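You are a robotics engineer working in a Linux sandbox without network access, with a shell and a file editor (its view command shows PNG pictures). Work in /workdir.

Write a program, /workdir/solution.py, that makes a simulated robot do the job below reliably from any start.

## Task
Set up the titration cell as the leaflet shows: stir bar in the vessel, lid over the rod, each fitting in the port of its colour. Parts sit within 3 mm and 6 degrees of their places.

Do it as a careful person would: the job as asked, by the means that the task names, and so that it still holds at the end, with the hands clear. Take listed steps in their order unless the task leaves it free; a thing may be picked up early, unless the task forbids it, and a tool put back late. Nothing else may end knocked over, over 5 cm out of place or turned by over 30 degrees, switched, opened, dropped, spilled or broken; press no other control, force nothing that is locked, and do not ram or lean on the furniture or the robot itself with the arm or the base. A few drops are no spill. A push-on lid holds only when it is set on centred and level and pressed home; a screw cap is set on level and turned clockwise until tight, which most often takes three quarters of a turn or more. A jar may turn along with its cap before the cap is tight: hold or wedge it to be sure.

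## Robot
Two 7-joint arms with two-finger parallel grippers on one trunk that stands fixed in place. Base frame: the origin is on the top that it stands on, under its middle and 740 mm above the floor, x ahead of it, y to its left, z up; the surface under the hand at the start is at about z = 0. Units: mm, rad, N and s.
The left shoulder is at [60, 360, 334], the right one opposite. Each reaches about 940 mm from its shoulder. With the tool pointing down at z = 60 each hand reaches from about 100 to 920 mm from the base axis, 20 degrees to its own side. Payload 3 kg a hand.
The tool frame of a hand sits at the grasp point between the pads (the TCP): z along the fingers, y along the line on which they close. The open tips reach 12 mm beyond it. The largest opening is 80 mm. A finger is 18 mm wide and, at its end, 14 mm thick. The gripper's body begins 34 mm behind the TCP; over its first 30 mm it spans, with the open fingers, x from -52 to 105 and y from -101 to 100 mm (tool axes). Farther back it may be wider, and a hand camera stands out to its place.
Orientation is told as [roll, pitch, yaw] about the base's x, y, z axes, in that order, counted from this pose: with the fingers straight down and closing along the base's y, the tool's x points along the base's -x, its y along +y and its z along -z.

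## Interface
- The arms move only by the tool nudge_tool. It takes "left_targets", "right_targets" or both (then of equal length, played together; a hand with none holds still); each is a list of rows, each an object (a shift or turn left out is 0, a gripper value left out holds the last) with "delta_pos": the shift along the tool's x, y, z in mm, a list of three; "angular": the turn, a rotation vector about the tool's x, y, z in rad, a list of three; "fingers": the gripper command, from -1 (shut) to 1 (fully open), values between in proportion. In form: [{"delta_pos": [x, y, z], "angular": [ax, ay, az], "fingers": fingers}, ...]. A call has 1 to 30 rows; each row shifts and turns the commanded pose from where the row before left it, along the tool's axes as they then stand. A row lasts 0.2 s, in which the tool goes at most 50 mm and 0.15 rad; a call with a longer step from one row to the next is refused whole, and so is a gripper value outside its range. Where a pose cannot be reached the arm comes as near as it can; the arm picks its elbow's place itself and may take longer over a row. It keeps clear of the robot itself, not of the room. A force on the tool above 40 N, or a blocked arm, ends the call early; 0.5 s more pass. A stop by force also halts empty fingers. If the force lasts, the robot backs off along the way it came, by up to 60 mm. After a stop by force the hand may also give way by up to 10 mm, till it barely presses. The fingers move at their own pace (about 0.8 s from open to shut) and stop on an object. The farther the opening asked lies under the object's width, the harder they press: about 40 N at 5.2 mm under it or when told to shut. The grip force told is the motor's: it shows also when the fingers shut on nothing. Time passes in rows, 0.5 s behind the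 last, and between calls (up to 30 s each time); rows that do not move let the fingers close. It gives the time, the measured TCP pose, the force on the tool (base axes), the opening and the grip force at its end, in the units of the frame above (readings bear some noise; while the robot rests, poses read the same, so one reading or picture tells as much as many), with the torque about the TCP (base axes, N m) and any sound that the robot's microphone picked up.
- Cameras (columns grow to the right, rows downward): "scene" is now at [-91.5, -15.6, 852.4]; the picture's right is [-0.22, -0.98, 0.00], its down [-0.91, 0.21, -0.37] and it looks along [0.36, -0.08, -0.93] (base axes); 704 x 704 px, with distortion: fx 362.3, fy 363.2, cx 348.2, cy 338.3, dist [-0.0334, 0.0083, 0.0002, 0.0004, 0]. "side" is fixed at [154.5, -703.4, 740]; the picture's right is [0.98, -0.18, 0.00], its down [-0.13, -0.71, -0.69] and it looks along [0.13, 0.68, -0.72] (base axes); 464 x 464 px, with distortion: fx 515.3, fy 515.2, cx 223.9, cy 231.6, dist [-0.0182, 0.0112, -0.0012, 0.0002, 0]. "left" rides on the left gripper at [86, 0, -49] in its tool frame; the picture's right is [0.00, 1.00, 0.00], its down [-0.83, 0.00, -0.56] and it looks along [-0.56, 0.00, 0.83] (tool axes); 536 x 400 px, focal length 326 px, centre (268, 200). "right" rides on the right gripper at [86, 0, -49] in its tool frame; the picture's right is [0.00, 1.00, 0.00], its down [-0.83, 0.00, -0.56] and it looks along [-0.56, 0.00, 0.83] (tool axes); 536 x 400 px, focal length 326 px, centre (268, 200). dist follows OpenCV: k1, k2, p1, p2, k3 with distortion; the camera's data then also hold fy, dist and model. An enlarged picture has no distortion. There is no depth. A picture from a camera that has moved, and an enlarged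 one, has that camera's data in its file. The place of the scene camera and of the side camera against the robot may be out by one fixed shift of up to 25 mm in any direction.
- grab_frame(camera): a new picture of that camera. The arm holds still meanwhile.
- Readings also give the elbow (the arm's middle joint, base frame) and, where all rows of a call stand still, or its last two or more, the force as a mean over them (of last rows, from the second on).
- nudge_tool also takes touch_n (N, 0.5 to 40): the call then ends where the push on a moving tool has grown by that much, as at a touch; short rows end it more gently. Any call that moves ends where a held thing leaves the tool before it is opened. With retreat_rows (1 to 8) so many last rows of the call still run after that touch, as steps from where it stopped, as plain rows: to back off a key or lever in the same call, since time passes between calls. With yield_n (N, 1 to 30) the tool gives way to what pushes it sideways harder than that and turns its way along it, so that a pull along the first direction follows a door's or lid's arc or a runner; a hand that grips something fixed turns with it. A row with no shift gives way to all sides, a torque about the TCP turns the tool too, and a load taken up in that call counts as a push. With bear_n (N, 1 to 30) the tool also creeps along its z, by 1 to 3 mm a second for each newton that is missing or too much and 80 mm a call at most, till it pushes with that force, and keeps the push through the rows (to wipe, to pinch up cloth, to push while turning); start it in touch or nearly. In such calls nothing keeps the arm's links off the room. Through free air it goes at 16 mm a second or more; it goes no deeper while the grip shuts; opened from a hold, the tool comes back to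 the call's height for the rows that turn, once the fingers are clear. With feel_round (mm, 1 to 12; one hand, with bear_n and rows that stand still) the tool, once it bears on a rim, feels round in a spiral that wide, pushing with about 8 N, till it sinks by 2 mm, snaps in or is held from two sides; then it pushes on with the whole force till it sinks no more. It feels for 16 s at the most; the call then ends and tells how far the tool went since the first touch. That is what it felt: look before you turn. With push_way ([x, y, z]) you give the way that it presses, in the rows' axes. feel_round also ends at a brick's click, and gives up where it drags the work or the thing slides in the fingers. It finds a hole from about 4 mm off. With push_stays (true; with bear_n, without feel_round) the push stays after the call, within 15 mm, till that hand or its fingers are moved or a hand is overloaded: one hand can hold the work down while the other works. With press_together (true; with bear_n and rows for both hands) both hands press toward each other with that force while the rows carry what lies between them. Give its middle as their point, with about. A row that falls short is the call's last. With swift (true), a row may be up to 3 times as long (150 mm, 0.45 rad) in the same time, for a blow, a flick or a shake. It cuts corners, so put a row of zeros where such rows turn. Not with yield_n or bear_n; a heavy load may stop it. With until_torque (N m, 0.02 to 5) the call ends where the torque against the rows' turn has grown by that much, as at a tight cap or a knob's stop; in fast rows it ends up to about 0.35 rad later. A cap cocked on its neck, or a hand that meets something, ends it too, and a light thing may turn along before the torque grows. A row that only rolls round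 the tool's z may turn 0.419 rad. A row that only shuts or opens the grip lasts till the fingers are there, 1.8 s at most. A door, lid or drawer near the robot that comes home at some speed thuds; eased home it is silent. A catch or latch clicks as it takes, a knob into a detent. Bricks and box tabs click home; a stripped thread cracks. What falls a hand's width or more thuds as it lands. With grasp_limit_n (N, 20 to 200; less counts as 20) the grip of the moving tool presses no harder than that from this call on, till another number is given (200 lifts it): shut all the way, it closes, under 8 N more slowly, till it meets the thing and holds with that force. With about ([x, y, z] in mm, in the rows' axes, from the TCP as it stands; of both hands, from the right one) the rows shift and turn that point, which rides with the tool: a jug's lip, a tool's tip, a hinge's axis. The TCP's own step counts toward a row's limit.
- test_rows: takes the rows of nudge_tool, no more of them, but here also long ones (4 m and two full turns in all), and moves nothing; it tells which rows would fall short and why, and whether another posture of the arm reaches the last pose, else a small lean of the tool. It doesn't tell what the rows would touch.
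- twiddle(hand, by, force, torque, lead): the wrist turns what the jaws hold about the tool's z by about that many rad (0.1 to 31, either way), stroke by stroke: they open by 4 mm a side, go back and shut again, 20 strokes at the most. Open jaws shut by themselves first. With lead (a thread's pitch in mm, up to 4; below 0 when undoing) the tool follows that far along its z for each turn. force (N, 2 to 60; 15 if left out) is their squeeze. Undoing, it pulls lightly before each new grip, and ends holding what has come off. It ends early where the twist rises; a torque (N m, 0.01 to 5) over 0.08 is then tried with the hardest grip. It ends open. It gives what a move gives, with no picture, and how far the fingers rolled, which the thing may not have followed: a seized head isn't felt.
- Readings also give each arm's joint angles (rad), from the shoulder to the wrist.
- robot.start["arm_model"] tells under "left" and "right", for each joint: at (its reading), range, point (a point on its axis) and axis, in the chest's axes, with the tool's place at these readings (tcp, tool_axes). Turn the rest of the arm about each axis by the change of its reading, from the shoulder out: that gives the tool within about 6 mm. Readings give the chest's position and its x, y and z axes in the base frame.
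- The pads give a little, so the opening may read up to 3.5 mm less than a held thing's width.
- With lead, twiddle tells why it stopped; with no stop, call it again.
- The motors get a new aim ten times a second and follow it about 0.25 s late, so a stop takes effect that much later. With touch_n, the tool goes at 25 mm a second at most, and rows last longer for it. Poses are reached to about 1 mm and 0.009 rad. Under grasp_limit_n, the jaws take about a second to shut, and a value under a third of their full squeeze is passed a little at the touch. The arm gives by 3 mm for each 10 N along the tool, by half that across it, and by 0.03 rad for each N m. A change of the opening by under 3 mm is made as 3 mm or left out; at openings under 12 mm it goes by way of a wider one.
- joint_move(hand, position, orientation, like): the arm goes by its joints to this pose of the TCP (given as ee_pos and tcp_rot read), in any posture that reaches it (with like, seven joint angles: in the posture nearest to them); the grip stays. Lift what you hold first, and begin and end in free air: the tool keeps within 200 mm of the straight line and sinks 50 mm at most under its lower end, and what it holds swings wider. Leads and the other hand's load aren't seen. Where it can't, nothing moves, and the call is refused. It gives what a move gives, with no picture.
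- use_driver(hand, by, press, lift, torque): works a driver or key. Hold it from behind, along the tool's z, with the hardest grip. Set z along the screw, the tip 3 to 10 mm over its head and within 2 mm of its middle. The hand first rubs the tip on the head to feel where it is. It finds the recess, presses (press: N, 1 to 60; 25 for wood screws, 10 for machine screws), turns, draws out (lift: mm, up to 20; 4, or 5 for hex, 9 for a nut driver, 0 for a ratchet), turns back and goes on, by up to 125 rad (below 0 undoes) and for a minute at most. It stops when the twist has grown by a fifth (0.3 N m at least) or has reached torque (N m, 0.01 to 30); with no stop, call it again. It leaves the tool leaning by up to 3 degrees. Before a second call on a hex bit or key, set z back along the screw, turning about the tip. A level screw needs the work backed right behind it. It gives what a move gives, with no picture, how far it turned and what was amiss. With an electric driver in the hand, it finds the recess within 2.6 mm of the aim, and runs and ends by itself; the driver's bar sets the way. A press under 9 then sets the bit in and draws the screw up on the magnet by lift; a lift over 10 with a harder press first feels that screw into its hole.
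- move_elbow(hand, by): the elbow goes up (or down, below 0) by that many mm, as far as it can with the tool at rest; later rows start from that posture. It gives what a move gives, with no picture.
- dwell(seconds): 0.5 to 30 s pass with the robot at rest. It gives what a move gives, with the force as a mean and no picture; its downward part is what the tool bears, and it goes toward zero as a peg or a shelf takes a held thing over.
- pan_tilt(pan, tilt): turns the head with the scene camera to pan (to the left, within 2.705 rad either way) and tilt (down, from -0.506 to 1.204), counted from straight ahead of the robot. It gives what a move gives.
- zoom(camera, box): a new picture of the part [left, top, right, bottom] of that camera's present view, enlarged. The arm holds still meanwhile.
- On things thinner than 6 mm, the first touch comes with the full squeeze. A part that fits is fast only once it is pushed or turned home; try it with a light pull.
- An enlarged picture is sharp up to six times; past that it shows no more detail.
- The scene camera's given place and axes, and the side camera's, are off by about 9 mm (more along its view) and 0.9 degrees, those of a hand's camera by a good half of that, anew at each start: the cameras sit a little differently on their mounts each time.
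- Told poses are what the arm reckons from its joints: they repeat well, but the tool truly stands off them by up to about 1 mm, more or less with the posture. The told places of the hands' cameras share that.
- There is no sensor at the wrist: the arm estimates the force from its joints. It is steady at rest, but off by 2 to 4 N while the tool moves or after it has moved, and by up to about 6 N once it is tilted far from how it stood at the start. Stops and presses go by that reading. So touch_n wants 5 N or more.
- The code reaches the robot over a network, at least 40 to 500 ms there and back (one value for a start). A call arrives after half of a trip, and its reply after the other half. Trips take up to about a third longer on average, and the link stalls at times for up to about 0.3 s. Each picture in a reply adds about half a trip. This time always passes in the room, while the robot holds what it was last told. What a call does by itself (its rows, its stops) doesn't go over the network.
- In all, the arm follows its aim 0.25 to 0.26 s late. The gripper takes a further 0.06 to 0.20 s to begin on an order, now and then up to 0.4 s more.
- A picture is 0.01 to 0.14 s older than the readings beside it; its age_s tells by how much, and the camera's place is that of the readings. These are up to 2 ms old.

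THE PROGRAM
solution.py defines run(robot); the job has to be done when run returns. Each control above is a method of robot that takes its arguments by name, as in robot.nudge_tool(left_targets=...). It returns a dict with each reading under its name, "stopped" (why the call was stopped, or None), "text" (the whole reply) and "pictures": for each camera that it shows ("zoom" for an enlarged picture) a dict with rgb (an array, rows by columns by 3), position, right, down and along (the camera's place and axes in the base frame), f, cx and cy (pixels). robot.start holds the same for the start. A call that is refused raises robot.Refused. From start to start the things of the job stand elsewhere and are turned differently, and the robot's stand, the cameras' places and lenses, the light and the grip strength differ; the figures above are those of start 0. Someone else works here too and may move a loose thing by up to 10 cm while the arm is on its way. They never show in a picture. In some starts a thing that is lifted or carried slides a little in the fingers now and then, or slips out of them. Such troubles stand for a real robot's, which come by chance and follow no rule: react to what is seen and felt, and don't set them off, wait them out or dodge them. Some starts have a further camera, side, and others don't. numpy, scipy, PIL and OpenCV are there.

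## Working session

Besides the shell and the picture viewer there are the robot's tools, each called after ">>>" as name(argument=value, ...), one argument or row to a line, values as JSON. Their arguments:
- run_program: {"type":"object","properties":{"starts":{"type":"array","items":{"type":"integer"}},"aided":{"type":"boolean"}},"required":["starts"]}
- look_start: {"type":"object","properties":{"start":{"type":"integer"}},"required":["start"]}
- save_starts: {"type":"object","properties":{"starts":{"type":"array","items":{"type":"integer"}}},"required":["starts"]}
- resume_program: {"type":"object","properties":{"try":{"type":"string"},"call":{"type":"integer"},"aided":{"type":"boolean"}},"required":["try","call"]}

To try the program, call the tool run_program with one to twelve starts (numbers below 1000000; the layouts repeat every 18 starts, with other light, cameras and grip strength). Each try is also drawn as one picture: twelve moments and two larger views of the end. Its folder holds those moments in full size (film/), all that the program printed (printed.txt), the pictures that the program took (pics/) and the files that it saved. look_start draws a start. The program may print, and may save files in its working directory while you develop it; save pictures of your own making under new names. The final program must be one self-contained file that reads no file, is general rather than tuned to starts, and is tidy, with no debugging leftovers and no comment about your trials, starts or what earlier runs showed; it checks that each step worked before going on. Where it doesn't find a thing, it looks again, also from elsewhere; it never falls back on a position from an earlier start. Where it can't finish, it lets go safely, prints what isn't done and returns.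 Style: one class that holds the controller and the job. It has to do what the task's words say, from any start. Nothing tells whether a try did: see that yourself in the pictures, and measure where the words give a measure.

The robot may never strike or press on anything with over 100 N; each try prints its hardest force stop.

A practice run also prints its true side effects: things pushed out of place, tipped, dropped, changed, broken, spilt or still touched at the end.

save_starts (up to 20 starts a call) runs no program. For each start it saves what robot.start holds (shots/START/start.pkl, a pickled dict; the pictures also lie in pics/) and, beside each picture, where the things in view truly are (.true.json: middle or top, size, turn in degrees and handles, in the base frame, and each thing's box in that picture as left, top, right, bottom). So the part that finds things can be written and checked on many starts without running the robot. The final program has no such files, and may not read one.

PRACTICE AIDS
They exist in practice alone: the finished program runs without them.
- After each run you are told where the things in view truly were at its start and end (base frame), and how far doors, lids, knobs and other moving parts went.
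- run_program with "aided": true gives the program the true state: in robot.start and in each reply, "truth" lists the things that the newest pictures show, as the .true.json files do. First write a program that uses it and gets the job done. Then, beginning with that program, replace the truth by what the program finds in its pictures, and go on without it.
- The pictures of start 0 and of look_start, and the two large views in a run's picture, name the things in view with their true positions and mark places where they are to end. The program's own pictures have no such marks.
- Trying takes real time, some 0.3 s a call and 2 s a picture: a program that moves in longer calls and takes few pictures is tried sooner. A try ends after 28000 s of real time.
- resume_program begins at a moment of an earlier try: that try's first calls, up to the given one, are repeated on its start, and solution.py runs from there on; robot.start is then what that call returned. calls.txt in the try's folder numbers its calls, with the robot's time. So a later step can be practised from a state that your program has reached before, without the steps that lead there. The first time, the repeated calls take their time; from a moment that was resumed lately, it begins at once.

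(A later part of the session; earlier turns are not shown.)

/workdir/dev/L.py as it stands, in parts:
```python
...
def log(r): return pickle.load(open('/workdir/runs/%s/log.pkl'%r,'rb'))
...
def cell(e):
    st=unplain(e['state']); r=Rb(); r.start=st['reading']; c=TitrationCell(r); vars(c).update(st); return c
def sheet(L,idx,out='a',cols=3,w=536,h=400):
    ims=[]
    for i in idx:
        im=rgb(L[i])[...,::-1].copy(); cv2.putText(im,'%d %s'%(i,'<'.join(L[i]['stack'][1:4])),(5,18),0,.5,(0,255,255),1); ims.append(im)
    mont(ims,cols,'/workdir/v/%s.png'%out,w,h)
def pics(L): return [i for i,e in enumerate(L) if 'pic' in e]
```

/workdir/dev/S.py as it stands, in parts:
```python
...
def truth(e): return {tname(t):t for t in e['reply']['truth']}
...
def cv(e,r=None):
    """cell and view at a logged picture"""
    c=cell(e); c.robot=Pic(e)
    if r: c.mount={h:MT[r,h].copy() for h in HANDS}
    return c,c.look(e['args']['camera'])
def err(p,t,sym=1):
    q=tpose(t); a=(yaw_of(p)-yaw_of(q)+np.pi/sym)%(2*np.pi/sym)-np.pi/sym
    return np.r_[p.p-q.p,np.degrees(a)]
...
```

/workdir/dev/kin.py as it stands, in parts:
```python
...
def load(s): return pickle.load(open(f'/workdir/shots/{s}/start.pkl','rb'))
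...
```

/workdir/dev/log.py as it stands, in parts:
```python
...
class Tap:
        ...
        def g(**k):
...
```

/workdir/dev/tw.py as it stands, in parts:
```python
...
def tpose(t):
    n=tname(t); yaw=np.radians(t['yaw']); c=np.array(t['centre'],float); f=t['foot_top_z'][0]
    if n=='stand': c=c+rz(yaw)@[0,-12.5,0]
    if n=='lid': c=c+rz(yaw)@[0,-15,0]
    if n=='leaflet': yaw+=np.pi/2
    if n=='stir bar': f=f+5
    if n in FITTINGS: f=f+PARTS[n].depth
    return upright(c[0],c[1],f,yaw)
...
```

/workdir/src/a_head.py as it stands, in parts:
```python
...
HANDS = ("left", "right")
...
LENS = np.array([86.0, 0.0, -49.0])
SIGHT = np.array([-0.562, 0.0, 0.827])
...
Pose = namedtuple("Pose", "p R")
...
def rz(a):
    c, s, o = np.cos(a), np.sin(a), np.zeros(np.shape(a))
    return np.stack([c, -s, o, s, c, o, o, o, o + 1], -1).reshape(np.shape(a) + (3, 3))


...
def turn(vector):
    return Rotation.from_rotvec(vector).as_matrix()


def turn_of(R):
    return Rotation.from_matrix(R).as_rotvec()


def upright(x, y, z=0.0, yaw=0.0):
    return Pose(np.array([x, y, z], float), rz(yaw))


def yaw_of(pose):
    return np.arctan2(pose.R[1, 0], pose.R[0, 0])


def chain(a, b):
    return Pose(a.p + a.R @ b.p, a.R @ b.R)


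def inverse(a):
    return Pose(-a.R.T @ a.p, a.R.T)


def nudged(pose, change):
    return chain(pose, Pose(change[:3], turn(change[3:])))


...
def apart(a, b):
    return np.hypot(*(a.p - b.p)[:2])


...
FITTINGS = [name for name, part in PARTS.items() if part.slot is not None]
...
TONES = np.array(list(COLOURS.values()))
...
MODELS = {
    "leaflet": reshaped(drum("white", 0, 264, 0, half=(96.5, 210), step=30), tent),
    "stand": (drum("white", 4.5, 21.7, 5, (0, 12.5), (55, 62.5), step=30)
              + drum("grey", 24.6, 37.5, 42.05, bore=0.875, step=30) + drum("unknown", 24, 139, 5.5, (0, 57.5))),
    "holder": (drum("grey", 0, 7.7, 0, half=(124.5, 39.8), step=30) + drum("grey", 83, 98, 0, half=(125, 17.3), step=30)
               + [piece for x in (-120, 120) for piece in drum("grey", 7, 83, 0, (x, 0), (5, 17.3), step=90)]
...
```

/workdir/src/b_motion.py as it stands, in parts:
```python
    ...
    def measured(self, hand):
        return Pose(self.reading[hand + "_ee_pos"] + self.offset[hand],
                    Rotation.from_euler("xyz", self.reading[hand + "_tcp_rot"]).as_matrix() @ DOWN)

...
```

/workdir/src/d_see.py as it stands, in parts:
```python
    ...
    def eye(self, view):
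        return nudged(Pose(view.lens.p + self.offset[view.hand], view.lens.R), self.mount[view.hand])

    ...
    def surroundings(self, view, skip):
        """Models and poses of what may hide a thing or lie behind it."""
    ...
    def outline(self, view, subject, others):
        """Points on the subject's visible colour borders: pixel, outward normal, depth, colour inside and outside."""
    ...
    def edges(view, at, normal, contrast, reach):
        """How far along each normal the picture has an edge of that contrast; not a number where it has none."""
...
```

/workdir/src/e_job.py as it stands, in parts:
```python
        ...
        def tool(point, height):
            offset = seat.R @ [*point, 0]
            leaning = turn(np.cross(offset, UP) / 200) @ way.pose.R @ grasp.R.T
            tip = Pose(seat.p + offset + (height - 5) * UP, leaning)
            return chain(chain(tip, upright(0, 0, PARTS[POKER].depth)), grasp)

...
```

```bash
cd /workdir/dev; cat > y2.py <<'EOF'
from S import *
import glob
for f in sorted(glob.glob('../runs/%s/log.pkl'%sys.argv[1])):
    r=f.split('/')[2]; L=log(r); P=pics(L); H={h:[] for h in HANDS}; Sn={h:[] for h in HANDS}
    for k,i in enumerate(P[:-1]):
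        e=L[i]
        if e['call']=='zoom': continue
        c=cell(e); h=e['args']['camera']; T=truth(e); ld=c.load[h]; tool=c.measured(h)
        if ld and ld.name in T and ld.name!='stir bar' and T[ld.name]['tilt']<2:
            d=err(chain(tool,ld.pose),T[ld.name])[:3]-c.offset[h]; y=tool.R[:2,1]; H[h].append(np.r_[y,d[:2]@y])
        if e['stack'][1]=='close_in':
            c2=cell(L[P[k+1]])
            for n in ('stand','holder','lid','vessel'):
                if n in T and n in c.at and n not in c.done and apart(c.at[n],c2.at[n])>0 and not(ld and ld.name==n):
                    d=err(c2.at[n],T[n])[:2]-c.offset[h][:2]
                    if np.abs(d).max()<6: Sn[h].append(np.r_[d,d@tool.R[:2,:2]])
    out=[r[-2:],'off',c.offset['right'][:2].round(1)]
    for h in HANDS:
        A=np.array(H[h]).reshape(-1,3); s=np.array(Sn[h]).reshape(-1,4)
        t=np.linalg.solve(A[:,:2].T@A[:,:2]+.3*np.eye(2),A[:,:2].T@A[:,2])
        out+=['|',h[0],'tcp',len(A),t.round(1),'seen',len(s),s.mean(0).round(1) if len(s) else '','m',c.mount[h][:3].round(1)]
    print(*out)
EOF
python3 y2.py '020*'; cat m1.py | head -40
```

```text
54 off [-1.4  0.3] | l tcp 21 [ 0.1 -0.4] seen 30 [-0.1  0.2  0.2  0.1] m [-3.6 -3.2 -7.4] | r tcp 10 [-0.3 -0.8] seen 18 [ 1.5 -0.5  0.7  0.1] m [2.8 5.7 6.9]
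55 off [-1.6 -1.4] | l tcp 3 [ 0.  -0.1] seen 4 [ 0.  -0.5  0.1 -0.2] m [-3.   0.4 -6.4] | r tcp 28 [0.7 0.2] seen 38 [ 1.9  1.4 -0.3 -0.5] m [ 3.9  3.7 -1.7]
56 off [-0.7  0.2] | l tcp 18 [-0.3 -0.2] seen 24 [-0.3  0.1  0.  -0.2] m [ 2.5  1.2 -0.5] | r tcp 6 [-0.2  0.3] seen 10 [ 0.5 -0.6  0.1 -0.5] m [ 2.5  1.7 -6.2]
57 off [-0.6  2.3] | l tcp 18 [-0.2  0. ] seen 24 [ 0.  -0.2 -0.1 -0.4] m [ 0.8 -1.9  5.3] | r tcp 9 [ 0.3 -0.6] seen 14 [ 1.1 -2.6  0.6 -1.2] m [-3.  -1.9 -6.9]
58 off [ 0.6 -0.5] | l tcp 6 [-0.2 -0.1] seen 13 [-0.2 -0.8  0.5  0.5] m [ -0.5  -4.3 -12.1] | r tcp 14 [ 0.3 -0.1] seen 28 [-0.3  0.8 -0.2  0.5] m [ 3.2 -1.5 -4.8]
59 off [-1.4  1.5] | l tcp 21 [-0.1  0.2] seen 28 [-0.3  0.8  0.6  0. ] m [1.3 2.7 1.3] | r tcp 8 [0.2 0.1] seen 12 [ 1.1 -1.2  0.6 -0.3] m [ 1.2  2.8 -2.6]
60 off [-1.7 -0.5] | l tcp 24 [-0.4  0. ] seen 32 [-0.8 -0.5  0.2 -0.7] m [ 1.8 -2.2  4. ] | r tcp 0 [0. 0.] seen 6 [ 1.1 -0.1 -0.3  0. ] m [  2.    1.5 -12.3]
61 off [-2.  -1.5] | l tcp 3 [ 0.1 -0.3] seen 6 [-0.1 -0.8 -0.2  0. ] m [-6.   0.3 13.9] | r tcp 29 [ 0.4 -0. ] seen 41 [ 2.1  0.8 -0.2 -0.2] m [-0.2  6.5 -6. ]
62 off [-1.3  0.4] | l tcp 0 [0. 0.] seen 2 [-0.2 -0.6 -0.6 -0.1] m [-1.5 -1.2  6.4] | r tcp 17 [0.8 0.4] seen 20 [ 1.3 -0.8  0.4 -0.2] m [-2.9  1.9  3.2]
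63 off [-1.   0.7] | l tcp 9 [-0.7 -0.4] seen 14 [-0.3 -0.   0.2 -0. ] m [-7.   0.5  3.4] | r tcp 14 [-0.7 -0.7] seen 20 [ 0.8 -0.8  0.   0.8] m [ 2.3 -2.3  2.3]
64 off [-1.8 -0.9] | l tcp 0 [0. 0.] seen 0  m [0.7 2.5 5.8] | r tcp 39 [ 0.5 -0.5] seen 51 [ 2.3  0.8 -0.4  0.1] m [ 0.9  3.1 -0.3]
65 off [ 2.  -0.8] | l tcp 19 [ 0.1 -0.6] seen 28 [ 0.4 -1.5 -0.1 -0.3] m [0.4 2.5 4.7] | r tcp 3 [ 0.  -0.1] seen 6 [-1.5  0.1  1.6 -0.2] m [  0.5  -3.7 -11.4]
# mounts from the truth
from L import *
exec(open('core.py').read()); exec(open('mod.py').read())
M=models(); out={}
for r in RUNS:
    L=log(r); print(r,L[pics(L)[0]]['reply']['truth'][0] if r==RUNS[0] else '')
    for h in HANDS:
        E=[L[i] for i in pics(L) if L[i]['args']['camera']==h][1:]; E=E[::max(1,len(E)//16)]; V=[view_of(e) for e in E]; m=np.zeros(6)
        for reach in (14,9,5,3,2):
            A,b=[],[]
            for e,v in zip(E,V):
                eye=nudged(v.eye,m); T=things_of(e,v,M); at,n,z,ci,co=outline(v,eye,T,len(T)-1)
                if not len(at): continue
                s,st=edges(v,at,n,ci,co,reach); ok=st>.2
                A.append(-jac(v,eye,at,n,z)(eye)[ok]); b.append(s[ok])
            A,b=np.concatenate(A),np.concatenate(b); d=np.zeros(6)
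            for k in range(8):
                w=1/(1+((b-A@d)/(reach/4))**2); d=np.linalg.solve(A.T@(A*w[:,None]),A.T@(w*b))
            m=m+d
        out[r,h]=m; print('  ',h,len(V),m*[1,1,1,1e3,1e3,1e3],'med',np.median(np.abs(b-A@d)).round(2),len(b))
pickle.dump(out,open('mounts.pkl','wb'))
```

```bash
cd /workdir/dev; cat > y3.py <<'EOF'
from S import *
import glob
cv2.setNumThreads(1)
def rows_of(c,v,T,reach,eye):
    c.eye=lambda view:eye
    sub=[(MODELS[n],tpose(T[n])) for n in T if n in ('stand','holder','lid') and T[n]['tilt']<1 and not any(l and l.name==n for l in c.load.values()) and n not in c.done]
    names=[n for n in ('stand','holder','lid') if n not in c.done]
    if not sub: return None
    at,normal,depth,inner,outer=c.outline(v,sub,c.surroundings(v,names))
    if len(at)<20: return None
    ray=(at-v.centre)/v.f; points=eye.p+np.c_[ray*depth[:,None],depth]@eye.R.T
    pull=np.c_[normal,-(normal*ray).sum(1)]@eye.R.T*(v.f/depth[:,None]); cr=np.cross(points-eye.p,pull)
    o=c.edges(v,at,normal,TONES[outer]-TONES[inner],reach); ok=np.isfinite(o)
    return np.c_[-pull@eye.R,-cr@eye.R,-pull,-cr,o][ok]
for r,h in [x.split(':') for x in sys.argv[1:]]:
    L=log('020_start'+r); h={'l':'left','r':'right'}[h]
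    I=[i for i in pics(L) if L[i]['args']['camera']==h and L[i]['call']!='zoom']; I=I[::max(1,len(I)//30)]
    CV=[(*cv(L[i]),truth(L[i])) for i in I]; m0=cell(L[pics(L)[-1]]).mount[h]
    for name,use in (('mount',[]),('shift',[6,7,8]),('rot',[9,10]),('both',[6,7,8,9,10])):
        x=np.r_[m0,np.zeros(6)]; use=list(range(6))+use
        for reach in (6,3,2):
            R=[]
            for c,v,T in CV:
                e=nudged(v.lens,x[:6]); e=Pose(e.p+x[6:9],turn(x[9:])@e.R); q=rows_of(c,v,T,reach,e)
                if q is not None: R.append(q)
            R=np.concatenate(R); A,b=R[:,use],R[:,12]; d=np.zeros(len(use))
            for k in range(8):
                w=1/(1+((b-A@d)/(reach/3))**2); d=np.linalg.solve(A.T@(A*w[:,None]),A.T@(w*b))
            x[use]+=d
        print(r,h[0],name,(x*np.repeat([1,1e3,1,1e3],3)).round(1),'med %.3f'%np.median(np.abs(b-A@d)),len(b))
    print('   calib',(m0*np.repeat([1,1e3],3)).round(1))
EOF
export OMP_NUM_THREADS=1; (python3 y3.py 57:r 61:r 65:l > a.txt & python3 y3.py 64:r 55:r 54:r > b.txt; wait); cat a.txt b.txt
```

```text
57 r mount [-3.4 -3.  -6.9  7.3  4.9  2.2  0.   0.   0.   0.   0.   0. ] med 0.924 8640
57 r shift [-3.1 -2.1 -6.5 10.2  1.1  5.1 -0.8  2.5  0.5  0.   0.   0. ] med 0.322 10641
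57 r rot [-1.8 -1.4 -6.4 11.9 -4.   3.6  0.   0.   0.   9.5  3.   0. ] med 0.462 10468
57 r both [-2.9 -2.1 -6.6 10.1  0.1  4.7 -0.6  2.3  0.4  0.8  0.8  0. ] med 0.309 10619
   calib [-3.  -1.9 -6.9 10.6  0.5 -0.1]
61 r mount [-2.1  4.7 -4.5  5.3  5.2 -2.5  0.   0.   0.   0.   0.   0. ] med 1.141 11483
61 r shift [-0.9  4.9 -4.8  6.   4.9 -5.9 -2.  -0.4  1.6  0.   0.   0. ] med 0.371 15378
61 r rot [-0.6  4.9 -6.3  2.2  3.8 -5.7  0.   0.   0.  -1.4  8.2  0. ] med 0.556 15218
61 r both [-0.9  5.  -4.6  6.7  4.9 -6.1 -2.3 -0.5  1.8  0.6 -1.3  0. ] med 0.364 15381
   calib [-0.2  6.5 -6.   9.9  1.8 -1.3]
65 l mount [ 1.3  3.7  5.2  0.2  1.2 -7.6  0.   0.   0.   0.   0.   0. ] med 0.860 16842
65 l shift [ 0.4  2.2  5.3 -4.4  1.1 -8.4 -0.2  1.6  0.6  0.   0.   0. ] med 0.545 18265
65 l rot [ 1.1  2.5  5.  -4.5 -1.3 -8.6  0.   0.   0.   5.6  0.7  0. ] med 0.631 18345
65 l both [ 0.5  2.1  5.3 -5.   0.8 -8.4  0.1  1.4  0.6  0.8  1.3  0. ] med 0.542 18320
   calib [ 0.4  2.5  4.7 -4.5  0.7 -2.2]
64 r mount [-0.7  1.2 -0.5 -3.3  4.3 -1.3  0.   0.   0.   0.   0.   0. ] med 0.669 8889
64 r shift [ 1.6  1.5  1.3 -1.9  1.3 -0.6 -1.9 -0.7  1.7  0.   0.   0. ] med 0.377 11438
64 r rot [ 1.1  3.4  0.1  2.1  2.6  1.8  0.   0.   0.  -2.4  7.6  0. ] med 0.480 11144
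64 r both [ 1.5  1.6  1.3 -1.7  1.4 -0.2 -1.7 -0.8  1.6  0.4  0.7  0. ] med 0.373 11431
   calib [ 0.9  3.1 -0.3  1.2  2.8  0.2]
55 r mount [ 5.7  5.6 -0.7  7.5 -0.8 -7.   0.   0.   0.   0.   0.   0. ] med 0.739 9355
55 r shift [ 3.6  3.1 -0.6  2.4  1.2 -7.  -1.8 -1.   1.7  0.   0.   0. ] med 0.380 10799
55 r rot [ 4.8  3.6 -2.2 -0.  -2.5 -9.6  0.   0.   0.  -3.8  6.6  0. ] med 0.474 10685
55 r both [ 3.6  3.2 -0.8  2.   1.2 -6.9 -1.6 -0.9  1.4 -0.5  0.8  0. ] med 0.362 10811
   calib [ 3.9  3.7 -1.7  1.9 -0.3 -3.2]
54 r mount [ 0.5  7.   7.3  8.4 -0.4  9.4  0.   0.   0.   0.   0.   0. ] med 0.903 11314
54 r shift [ 2.8  4.6  8.8  3.1 -6.8  3.1 -1.2  0.4  2.3  0.   0.   0. ] med 0.431 12188
54 r rot [ 2.4  6.   6.9  4.2 -6.1  4.7  0.   0.   0.   0.7  4.7  0. ] med 0.489 11873
54 r both [ 2.7  4.9  8.4  3.3 -6.4  2.6 -1.3  0.8  1.8 -1.7 -0.4  0. ] med 0.410 12176
   calib [ 2.8  5.7  6.9  3.8 -6.4  1. ]
```

```bash
cd /workdir/dev; cat > y4.py <<'EOF'
from S import *
for r in sys.argv[1:]:
    L=log('020_start'+r)
    for h in HANDS:
        A,b,W,B=[],[],[],[]
        for i in pics(L):
            e=L[i]
            if e['args']['camera']!=h or e['call']=='zoom': continue
            c=cell(e); t=c.measured(h); p=e['pic']; d=np.array(p['position'])-(t.p-c.offset[h])
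            A.append(np.c_[t.R,np.eye(3)]); b.append(d); ax=np.array([p['right'],p['down'],p['along']]).T; W.append(t.R.T@ax)
        A=np.concatenate(A); b=np.concatenate(b); x=np.linalg.lstsq(A,b,rcond=None)[0]; W=np.array(W)
        print(r,h[0],'tool',x[:3],'base',x[3:],'res',np.abs(A@x-b).max().round(2),'axes',(W.mean(0)[:,2]*1000).round(1),(W.mean(0)[:,0]*1000).round(1),'sd',(W.std(0).max()*1000).round(2),p['f'])
EOF
python3 y4.py 57 61 65 64 55 54
```

```text
57 l tool [ 85.95   0.1  -48.91] base [-0.06  0.25  0.3 ] res 0.85 axes [-562.5   -0.4  826.8] [  -0.  1000.     0.5] sd 1.3 325.9
57 r tool [ 85.86   0.04 -48.36] base [ 0.13 -1.7  -0.42] res 0.68 axes [-562.1    0.1  827. ] [   0.2 1000.     0.1] sd 0.92 325.9
61 l tool [ 85.92   0.08 -48.45] base [-0.18 -0.15  0.81] res 0.66 axes [-563.     0.   826.5] [  -0.6 1000.    -0.4] sd 1.29 325.9
61 r tool [ 86.04  -0.04 -49.28] base [ 1.11  1.17 -1.4 ] res 0.84 axes [-562.4   -0.2  826.9] [   0.2 1000.     0.4] sd 2.0 325.9
65 l tool [ 85.95   0.01 -48.95] base [ 0.16 -0.    0.19] res 0.99 axes [-562.6   -0.8  826.7] [  -1.1 1000.     0.2] sd 1.38 325.9
65 r tool [ 86.09  -0.26 -48.89] base [-1.15  0.52 -0.71] res 0.98 axes [-562.1   -1.1  827.1] [  -0.4 1000.     1. ] sd 1.38 325.9
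64 l tool [ 86.02   0.   -49.12] base [-0.31 -0.12  0.08] res 0.75 axes [-562.4   -1.   826.9] [  -1.  1000.     0.6] sd 1.47 325.9
64 r tool [ 86.01   0.03 -49.21] base [ 1.49  1.02 -1.5 ] res 0.84 axes [-562.1   -0.6  827. ] [  -0.6 1000.     0.3] sd 1.33 325.9
55 l tool [ 85.96  -0.01 -48.99] base [-0.23 -0.07  0.23] res 0.63 axes [-562.3    0.   826.9] [  -0.2 1000.    -0.2] sd 1.0 325.9
55 r tool [ 86.    -0.02 -48.89] base [ 1.1   0.83 -0.78] res 0.6 axes [-562.2   -0.1  827. ] [  -0.  1000.     0.1] sd 0.98 325.9
54 l tool [ 85.97   0.02 -48.44] base [-0.18  0.01  0.78] res 1.22 axes [-562.1    1.1  827. ] [   0.8 1000.    -0.7] sd 1.83 325.9
54 r tool [ 85.93   0.01 -48.79] base [ 1.61 -0.03 -0.82] res 0.84 axes [-562.2    0.7  827. ] [   1.  1000.    -0.1] sd 1.22 325.9
```

```bash
cd /workdir/dev; cat > y5.py <<'EOF'
from S import *
for r in sys.argv[1:]:
    L=log('020_start'+r)
    for h in HANDS:
        out={}
        for i in pics(L):
            e=L[i]
            if e['args']['camera']!=h or e['call']=='zoom': continue
            c=cell(e); t=c.measured(h); p=e['pic']; d=np.array(p['position'])-(t.p-c.offset[h])-t.R@LENS
            ax=np.array([p['right'],p['down'],p['along']]).T
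            N=np.array([[0,1,0],[-.827,0,-.562],SIGHT]).T; w=turn_of(Rotation.from_matrix(ax).as_matrix()@Rotation.from_matrix(t.R@N).as_matrix().T)*1000
            out.setdefault(L[i-1]['call'],[]).append(np.r_[d,w])
        for k,v in out.items(): v=np.array(v); print(r,h[0],k[:5],len(v),'mean',v.mean(0).round(1),'sd',v.std(0).round(2))
L=log('020_start61'); e=L[pics(L)[30]]; print({k:v for k,v in e['pic'].items() if k!='png'}); print({k:v for k,v in e['reply'].items() if k!='truth'})
EOF
python3 y5.py 57 61 65; cat ../start0/pics/000_right.json; cat ../start0/pics/000_left.json
```

```text
57 l joint 26 mean [-0.   0.3  0.2 -0.7  0.4  0.1] sd [0.21 0.28 0.17 1.   1.56 0.93]
57 l nudge 24 mean [-0.   0.2  0.2 -0.8 -0.1  0.1] sd [0.14 0.24 0.24 0.8  0.46 0.72]
57 r grab_ 1 mean [ 0.6 -1.6 -1.4 -0.   3.8  0.6] sd [0. 0. 0. 0. 0. 0.]
57 r joint 16 mean [ 0.1 -1.7 -1.1 -0.1  0.1  0.2] sd [0.26 0.27 0.16 0.65 1.1  1.13]
57 r nudge 16 mean [ 0.2 -1.6 -1.  -0.3  0.2  0.2] sd [0.25 0.19 0.21 0.62 0.61 0.72]
61 l joint 28 mean [-0.2 -0.1  0.2 -1.7 -0.7 -0.7] sd [0.2  0.18 0.24 0.78 0.58 1.21]
61 l nudge 8 mean [-0.1 -0.2  0.3 -2.  -1.2 -0.1] sd [0.16 0.17 0.26 0.65 0.61 0.61]
61 r grab_ 1 mean [ 1.3  1.4 -1.2 -3.1  1.2  0.6] sd [0. 0. 0. 0. 0. 0.]
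61 r joint 28 mean [ 1.2  1.2 -1.1 -1.7 -0.2  0.5] sd [0.25 0.24 0.28 1.03 1.51 2.79]
61 r nudge 28 mean [ 1.1  1.1 -1.1 -1.8 -0.4  0. ] sd [0.23 0.16 0.15 0.59 0.61 0.6 ]
65 l joint 26 mean [ 0.2 -0.   0.2 -1.7 -0.  -1.3] sd [0.22 0.23 0.34 1.05 1.03 1.5 ]
65 l nudge 28 mean [ 0.1  0.   0.1 -1.4 -0.  -0.8] sd [0.22 0.23 0.31 0.67 0.75 0.76]
65 r grab_ 1 mean [-1.1  0.5 -0.4 -1.2  3.5 -1.4] sd [0. 0. 0. 0. 0. 0.]
65 r joint 12 mean [-1.2  0.4 -0.8 -1.8  0.2  0.2] sd [0.38 0.18 0.26 0.77 0.92 1.5 ]
65 r nudge 8 mean [-1.3  0.3 -0.9 -1.5 -0.6 -0.9] sd [0.18 0.4  0.37 0.94 0.76 0.5 ]
{'position': array([258.1, -37.4, 261.7]), 'right': array([-0.92, -0.39,  0.  ]), 'down': array([-0.32,  0.76,  0.56]), 'along': array([-0.22,  0.52, -0.83]), 'f': 325.9, 'cx': 268.0, 'cy': 200.0, 'age_s': 0.024}
{'stopped': None, 'text': 'taken', 'taken': ''}
{"position": [301.1, -457.4, 397.2], "right": [0.0006, 1.0, 0.0015], "down": [0.8267, -0.0014, 0.5626], "along": [0.5626, 0.0009, -0.8267], "f": 325.9, "cx": 268.0, "cy": 200.0, "age_s": 0.088}{"position": [471.3, -54.2, 365.8], "right": [0.0007, 1.0, 0.0008], "down": [0.827, -0.001, 0.5622], "along": [0.5622, 0.0002, -0.827], "f": 325.9, "cx": 268.0, "cy": 200.0, "age_s": 0.083}
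```

```bash
cd /workdir/dev; cat u8.py; python3 u8.py 020; python3 - <<'EOF'
from S import *
for r,i in (('020_start64',135),('017_start28',141),('020_start54',151),('020_start62',174)):
    L=log(r); c=cell(L[i]); ld=[l for l in c.load.values() if l][0]; g=inverse(ld.pose); print(r,ld.name,'tool x,y,z in lid',g.R.T.round(2).tolist(),c.reading['right_opening'],c.reading['right_grasp_force'])
L=log('020_start64'); sheet(L,[130,135,138,140,147,162],'a')
EOF
```

```text
from S import *
import glob
for f in sorted(glob.glob('../runs/01[5-9]_*/log.pkl')+glob.glob('../runs/0[2-9]*/log.pkl')):
    r=f.split('/')[2]
    if len(sys.argv)>1 and r<sys.argv[1]: continue
    try: L=log(r)
    except Exception: continue
    if not isinstance(L[0],dict): continue
    for i,e in enumerate(L):
        a=e['args'].get('left_targets') or e['args'].get('right_targets')
        if a and 'fingers' in a[0] and 'put' in e['stack'] and 'truth' in e.get('reply',{}):
            j=max(k for k in pics(L) if k<i); c=cell(L[j]); h='left' if 'left_targets' in e['args'] else 'right'
            if not c.load[h] or c.load[h].name!='stir bar': continue
            T0=truth(L[i-1]); T=truth(L[min(k for k in pics(L) if k>i)])
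            if 'stand' not in T or 'stir bar' not in T or T['stir bar']['centre'][2]<20: continue
            S=tpose(T['stand']); V=np.array(T['vessel']['centre'],float); f=lambda t:(S.R.T@(np.array(t['centre'])-S.p)).round(1).tolist()+[round((t['yaw']-np.degrees(yaw_of(S))+90)%180-90),t['tilt']]
            print(r,h[0],'before',f(T0['stir bar']) if 'stir bar' in T0 else None,'after',f(T['stir bar']),'vessel',(S.R.T@(V-S.p)).round(1)[:2],'open',L[i-1]['reply'][h+'_opening'],e['reply'][h+'_opening'])
020_start54 l before [0.5, -0.8, 113.0, -1, 0] after [-10.9, -0.8, 33.0, -1, 0] vessel [-0.8 -0.1] open 28.8 34.8
020_start55 r before [-0.4, 0.8, 101.0, 0, 0] after [-0.4, 0.8, 33.0, -1, 0] vessel [-0.8 -0.5] open 8.9 14.9
020_start56 r before [0.6, 0.8, 100.0, 1, 0] after [0.6, 0.8, 33.0, 1, 0] vessel [ 1.3 -0.4] open 9.0 15.0
020_start57 r before [-0.8, 0.8, 115.0, 0, 0] after [1.6, 6.3, 33.0, 0, 180] vessel [0.1 0.4] open 29.3 35.1
020_start58 l before [-1.0, -1.1, 114.0, 0, 0] after [12.9, -0.6, 33.0, 0, 0] vessel [-0.1 -0.5] open 29.0 35.0
020_start59 r before [0.7, -1.7, 100.0, 0, 0] after [-10.6, -1.1, 33.0, -10, 0] vessel [ 0.7 -0.3] open 8.9 14.8
020_start60 r before [-1.2, 0.5, 101.0, 0, 1] after [-1.2, 0.5, 33.0, 0, 0] vessel [1.  0.9] open 8.8 14.8
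020_start61 l before [1.6, -0.4, 101.0, 0, 0] after [-1.4, -8.8, 33.0, -30, 135] vessel [ 1.6 -0.4] open 8.9 14.8
020_start62 l before [0.8, -0.5, 101.0, 0, 1] after [1.9, -1.4, 33.0, 0, 0] vessel [0.7 0.5] open 8.7 14.9
020_start63 l before [0.7, 0.5, 101.0, -1, 0] after [0.7, 0.5, 33.0, -1, 0] vessel [0.7 0.5] open 8.7 14.7
020_start64 r before [-1.2, -1.9, 101.0, 0, 0] after [-1.2, -1.9, 33.0, 0, 0] vessel [ 0.1 -0. ] open 8.8 14.8
020_start65 r before [0.4, 0.1, 113.0, -1, 0] after [0.4, 0.1, 33.0, -1, 0] vessel [0.4 0.1] open 29.0 34.9
020_start64 lid tool x,y,z in lid [[0.62, 0.62, -0.48], [0.71, -0.71, 0.0], [-0.34, -0.34, -0.88]] 12.0 35.4
017_start28 lid tool x,y,z in lid [[0.44, 0.76, -0.48], [0.87, -0.5, 0.0], [-0.24, -0.42, -0.88]] 12.5 22.4
020_start54 lid tool x,y,z in lid [[0.0, 0.97, -0.25], [1.0, -0.0, 0.0], [-0.0, -0.25, -0.97]] 12.0 42.3
020_start62 lid tool x,y,z in lid [[-0.26, 0.97, 0.0], [0.97, 0.26, 0.0], [0.0, 0.0, -1.0]] 12.4 36.0
```

View /workdir/v/a.png

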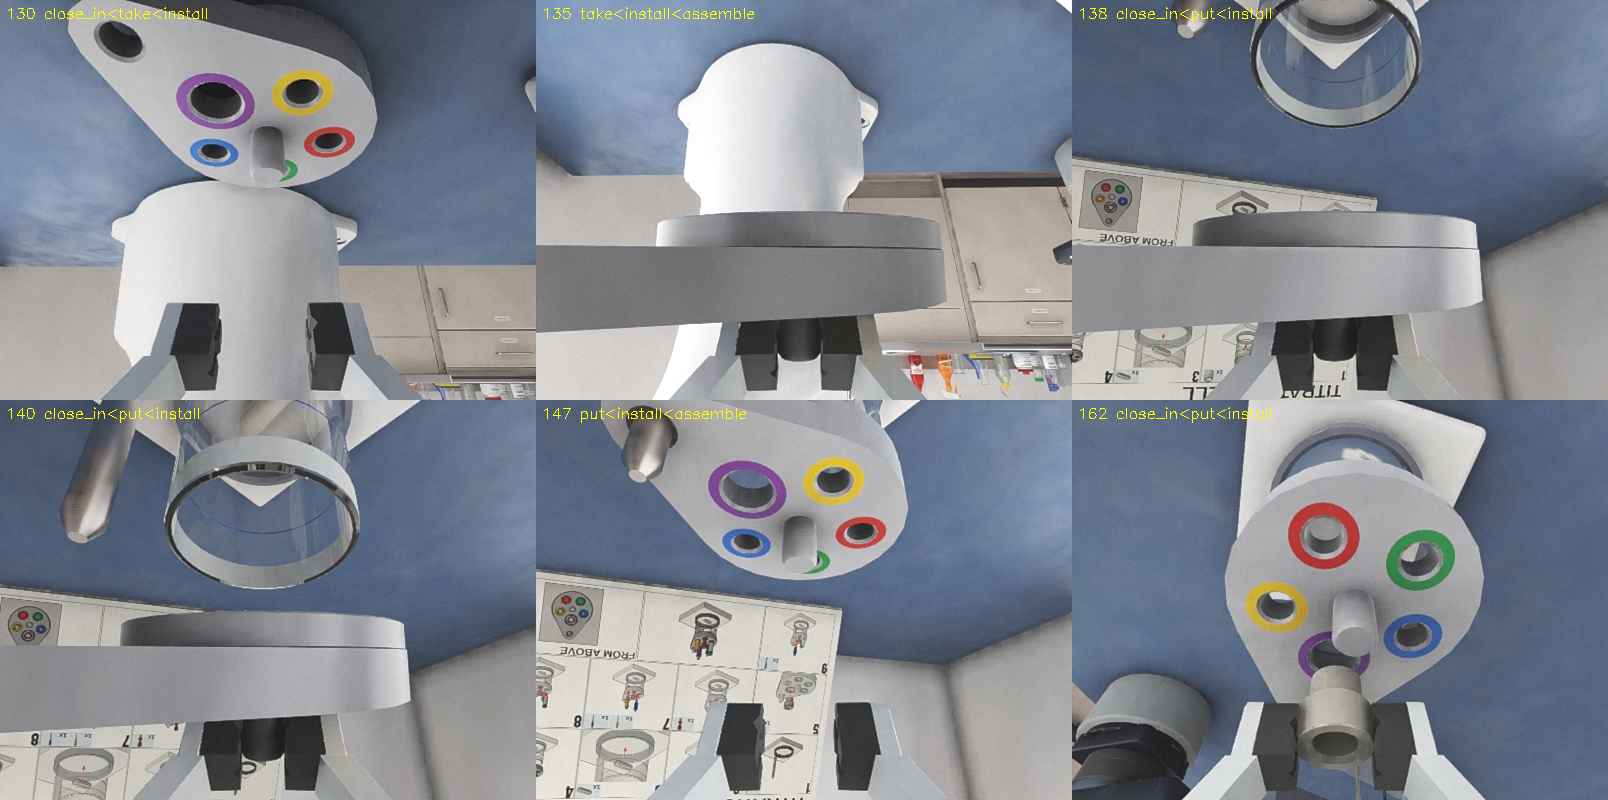

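```bash
cd /workdir/dev; cat > y6.py <<'EOF'
from S import *
import glob,collections
D=collections.defaultdict(list)
for f in sorted(glob.glob('../runs/01[5-9]_*/log.pkl')+glob.glob('../runs/0[2-9]*/log.pkl')):
    r=f.split('/')[2]
    if len(sys.argv)>1 and r<sys.argv[1]: continue
    try: L=log(r); pics(L)
    except Exception: continue
    for i in pics(L):
        e=L[i]
        if e['stack'][1]!='take' or e['call']=='zoom': continue
        c=cell(e); h=e['args']['camera']; ld=c.load[h]; T=truth(e) if 'truth' in e['reply'] else {}
        if ld and ld.name in T:
            g=inverse(ld.pose); D[ld.name if ld.name not in FITTINGS else 'fit',round(np.degrees(np.arcsin(g.R[2,0])))].append(T[ld.name]['tilt'])
for k in sorted(D): print(k,len(D[k]),sorted(D[k])[-6:])
EOF
python3 y6.py; cat > y7.py <<'EOF'
from L import *
G=13.5
def berr(b): return np.r_[b.p[:2]@b.R[:2,:2],G*((yaw_of(b)+np.pi/2)%np.pi-np.pi/2)]
def best(bar,RW):
    P=[]
    for k in range(16):
        a=k*np.pi/8; d=rz(a)[:2,0]
        for s in (range(-10,11,5) if k%8==4 else [-10.5*np.sign(d[0])]):
            eff=np.r_[d,d[1]*s/G]; need=-berr(bar)@eff; l=min(need,10 if k%4==0 else 4); way=bar.R[:2,:2]@d
            t=bar.p[:2]+s*bar.R[:2,0]-6.9*way
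            if need>0 and np.linalg.norm(t)<RW: P.append(((need**2-(need-l)**2)/(eff@eff)*(1 if k%4==0 else .5),k,s,l,eff))
    return max(P,key=lambda p:p[0],default=None)
for x in ((13,0,0),(15,0,0),(17,0,0),(18,1,5),(0,20,0),(5,10,60),(12,12,-30),(10,-3,85)):
    b=upright(x[0],x[1],0,np.radians(x[2])); o=[]
    for n in range(20):
        e=berr(b)
        if np.hypot(*e[:2])<1.8 and abs(e[2]/G)<.06: break
        p=best(b,31.8)
        if not p: o.append('stuck'); break
        _,k,s,l,eff=p; m=eff/(eff@eff)*l*(1 if k%4==0 else .7); b=chain(b,upright(m[0],m[1],0,m[2]/G)); o.append('%d/%d/%.0f'%(k,s,l))
    print(x,n,*o)
EOF
python3 y7.py
```

```text
('fit', -29) 5 [0, 0, 0, 1, 1]
('fit', -14) 10 [1, 1, 1, 1, 2, 2]
('fit', 0) 115 [2, 2, 2, 2, 2, 4]
('fit', 14) 12 [0, 1, 1, 1, 1, 2]
('lid', -29) 2 [16, 17]
('lid', -14) 4 [0, 0, 0, 0]
('lid', 0) 17 [0, 0, 0, 0, 0, 0]
('lid', 14) 5 [0, 0, 0, 0, 0]
('stir bar', -29) 3 [1, 2, 180]
('stir bar', -14) 3 [0, 0, 1]
('stir bar', 0) 37 [0, 1, 1, 1, 1, 180]
('stir bar', 14) 2 [0, 0]
('stir bar', 43) 1 [0]
('vessel', -29) 2 [0, 0]
('vessel', -14) 5 [0, 0, 0, 0, 0]
('vessel', 0) 26 [0, 0, 0, 0, 0, 0]
('vessel', 14) 1 [0]
('vessel', 29) 2 [0, 0]
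(13, 0, 0) 2 8/10/10 8/10/3
(15, 0, 0) 4 10/10/4 8/10/10 8/10/4 4/10/1
(17, 0, 0) 6 11/10/4 5/10/4 10/10/4 8/10/10 8/10/4 4/10/1
(18, 1, 5) 7 11/10/4 5/10/4 11/10/4 5/10/4 10/10/4 8/10/10 8/10/4
(0, 20, 0) 2 12/0/10 12/0/10
(5, 10, 60) 6 8/10/10 12/10/10 4/-10/10 12/10/6 8/10/3 4/-10/2
(12, 12, -30) 3 12/-5/10 12/-10/9 8/10/6
(10, -3, 85) 5 4/-10/10 4/-10/10 12/10/10 4/-10/9 12/10/2
```

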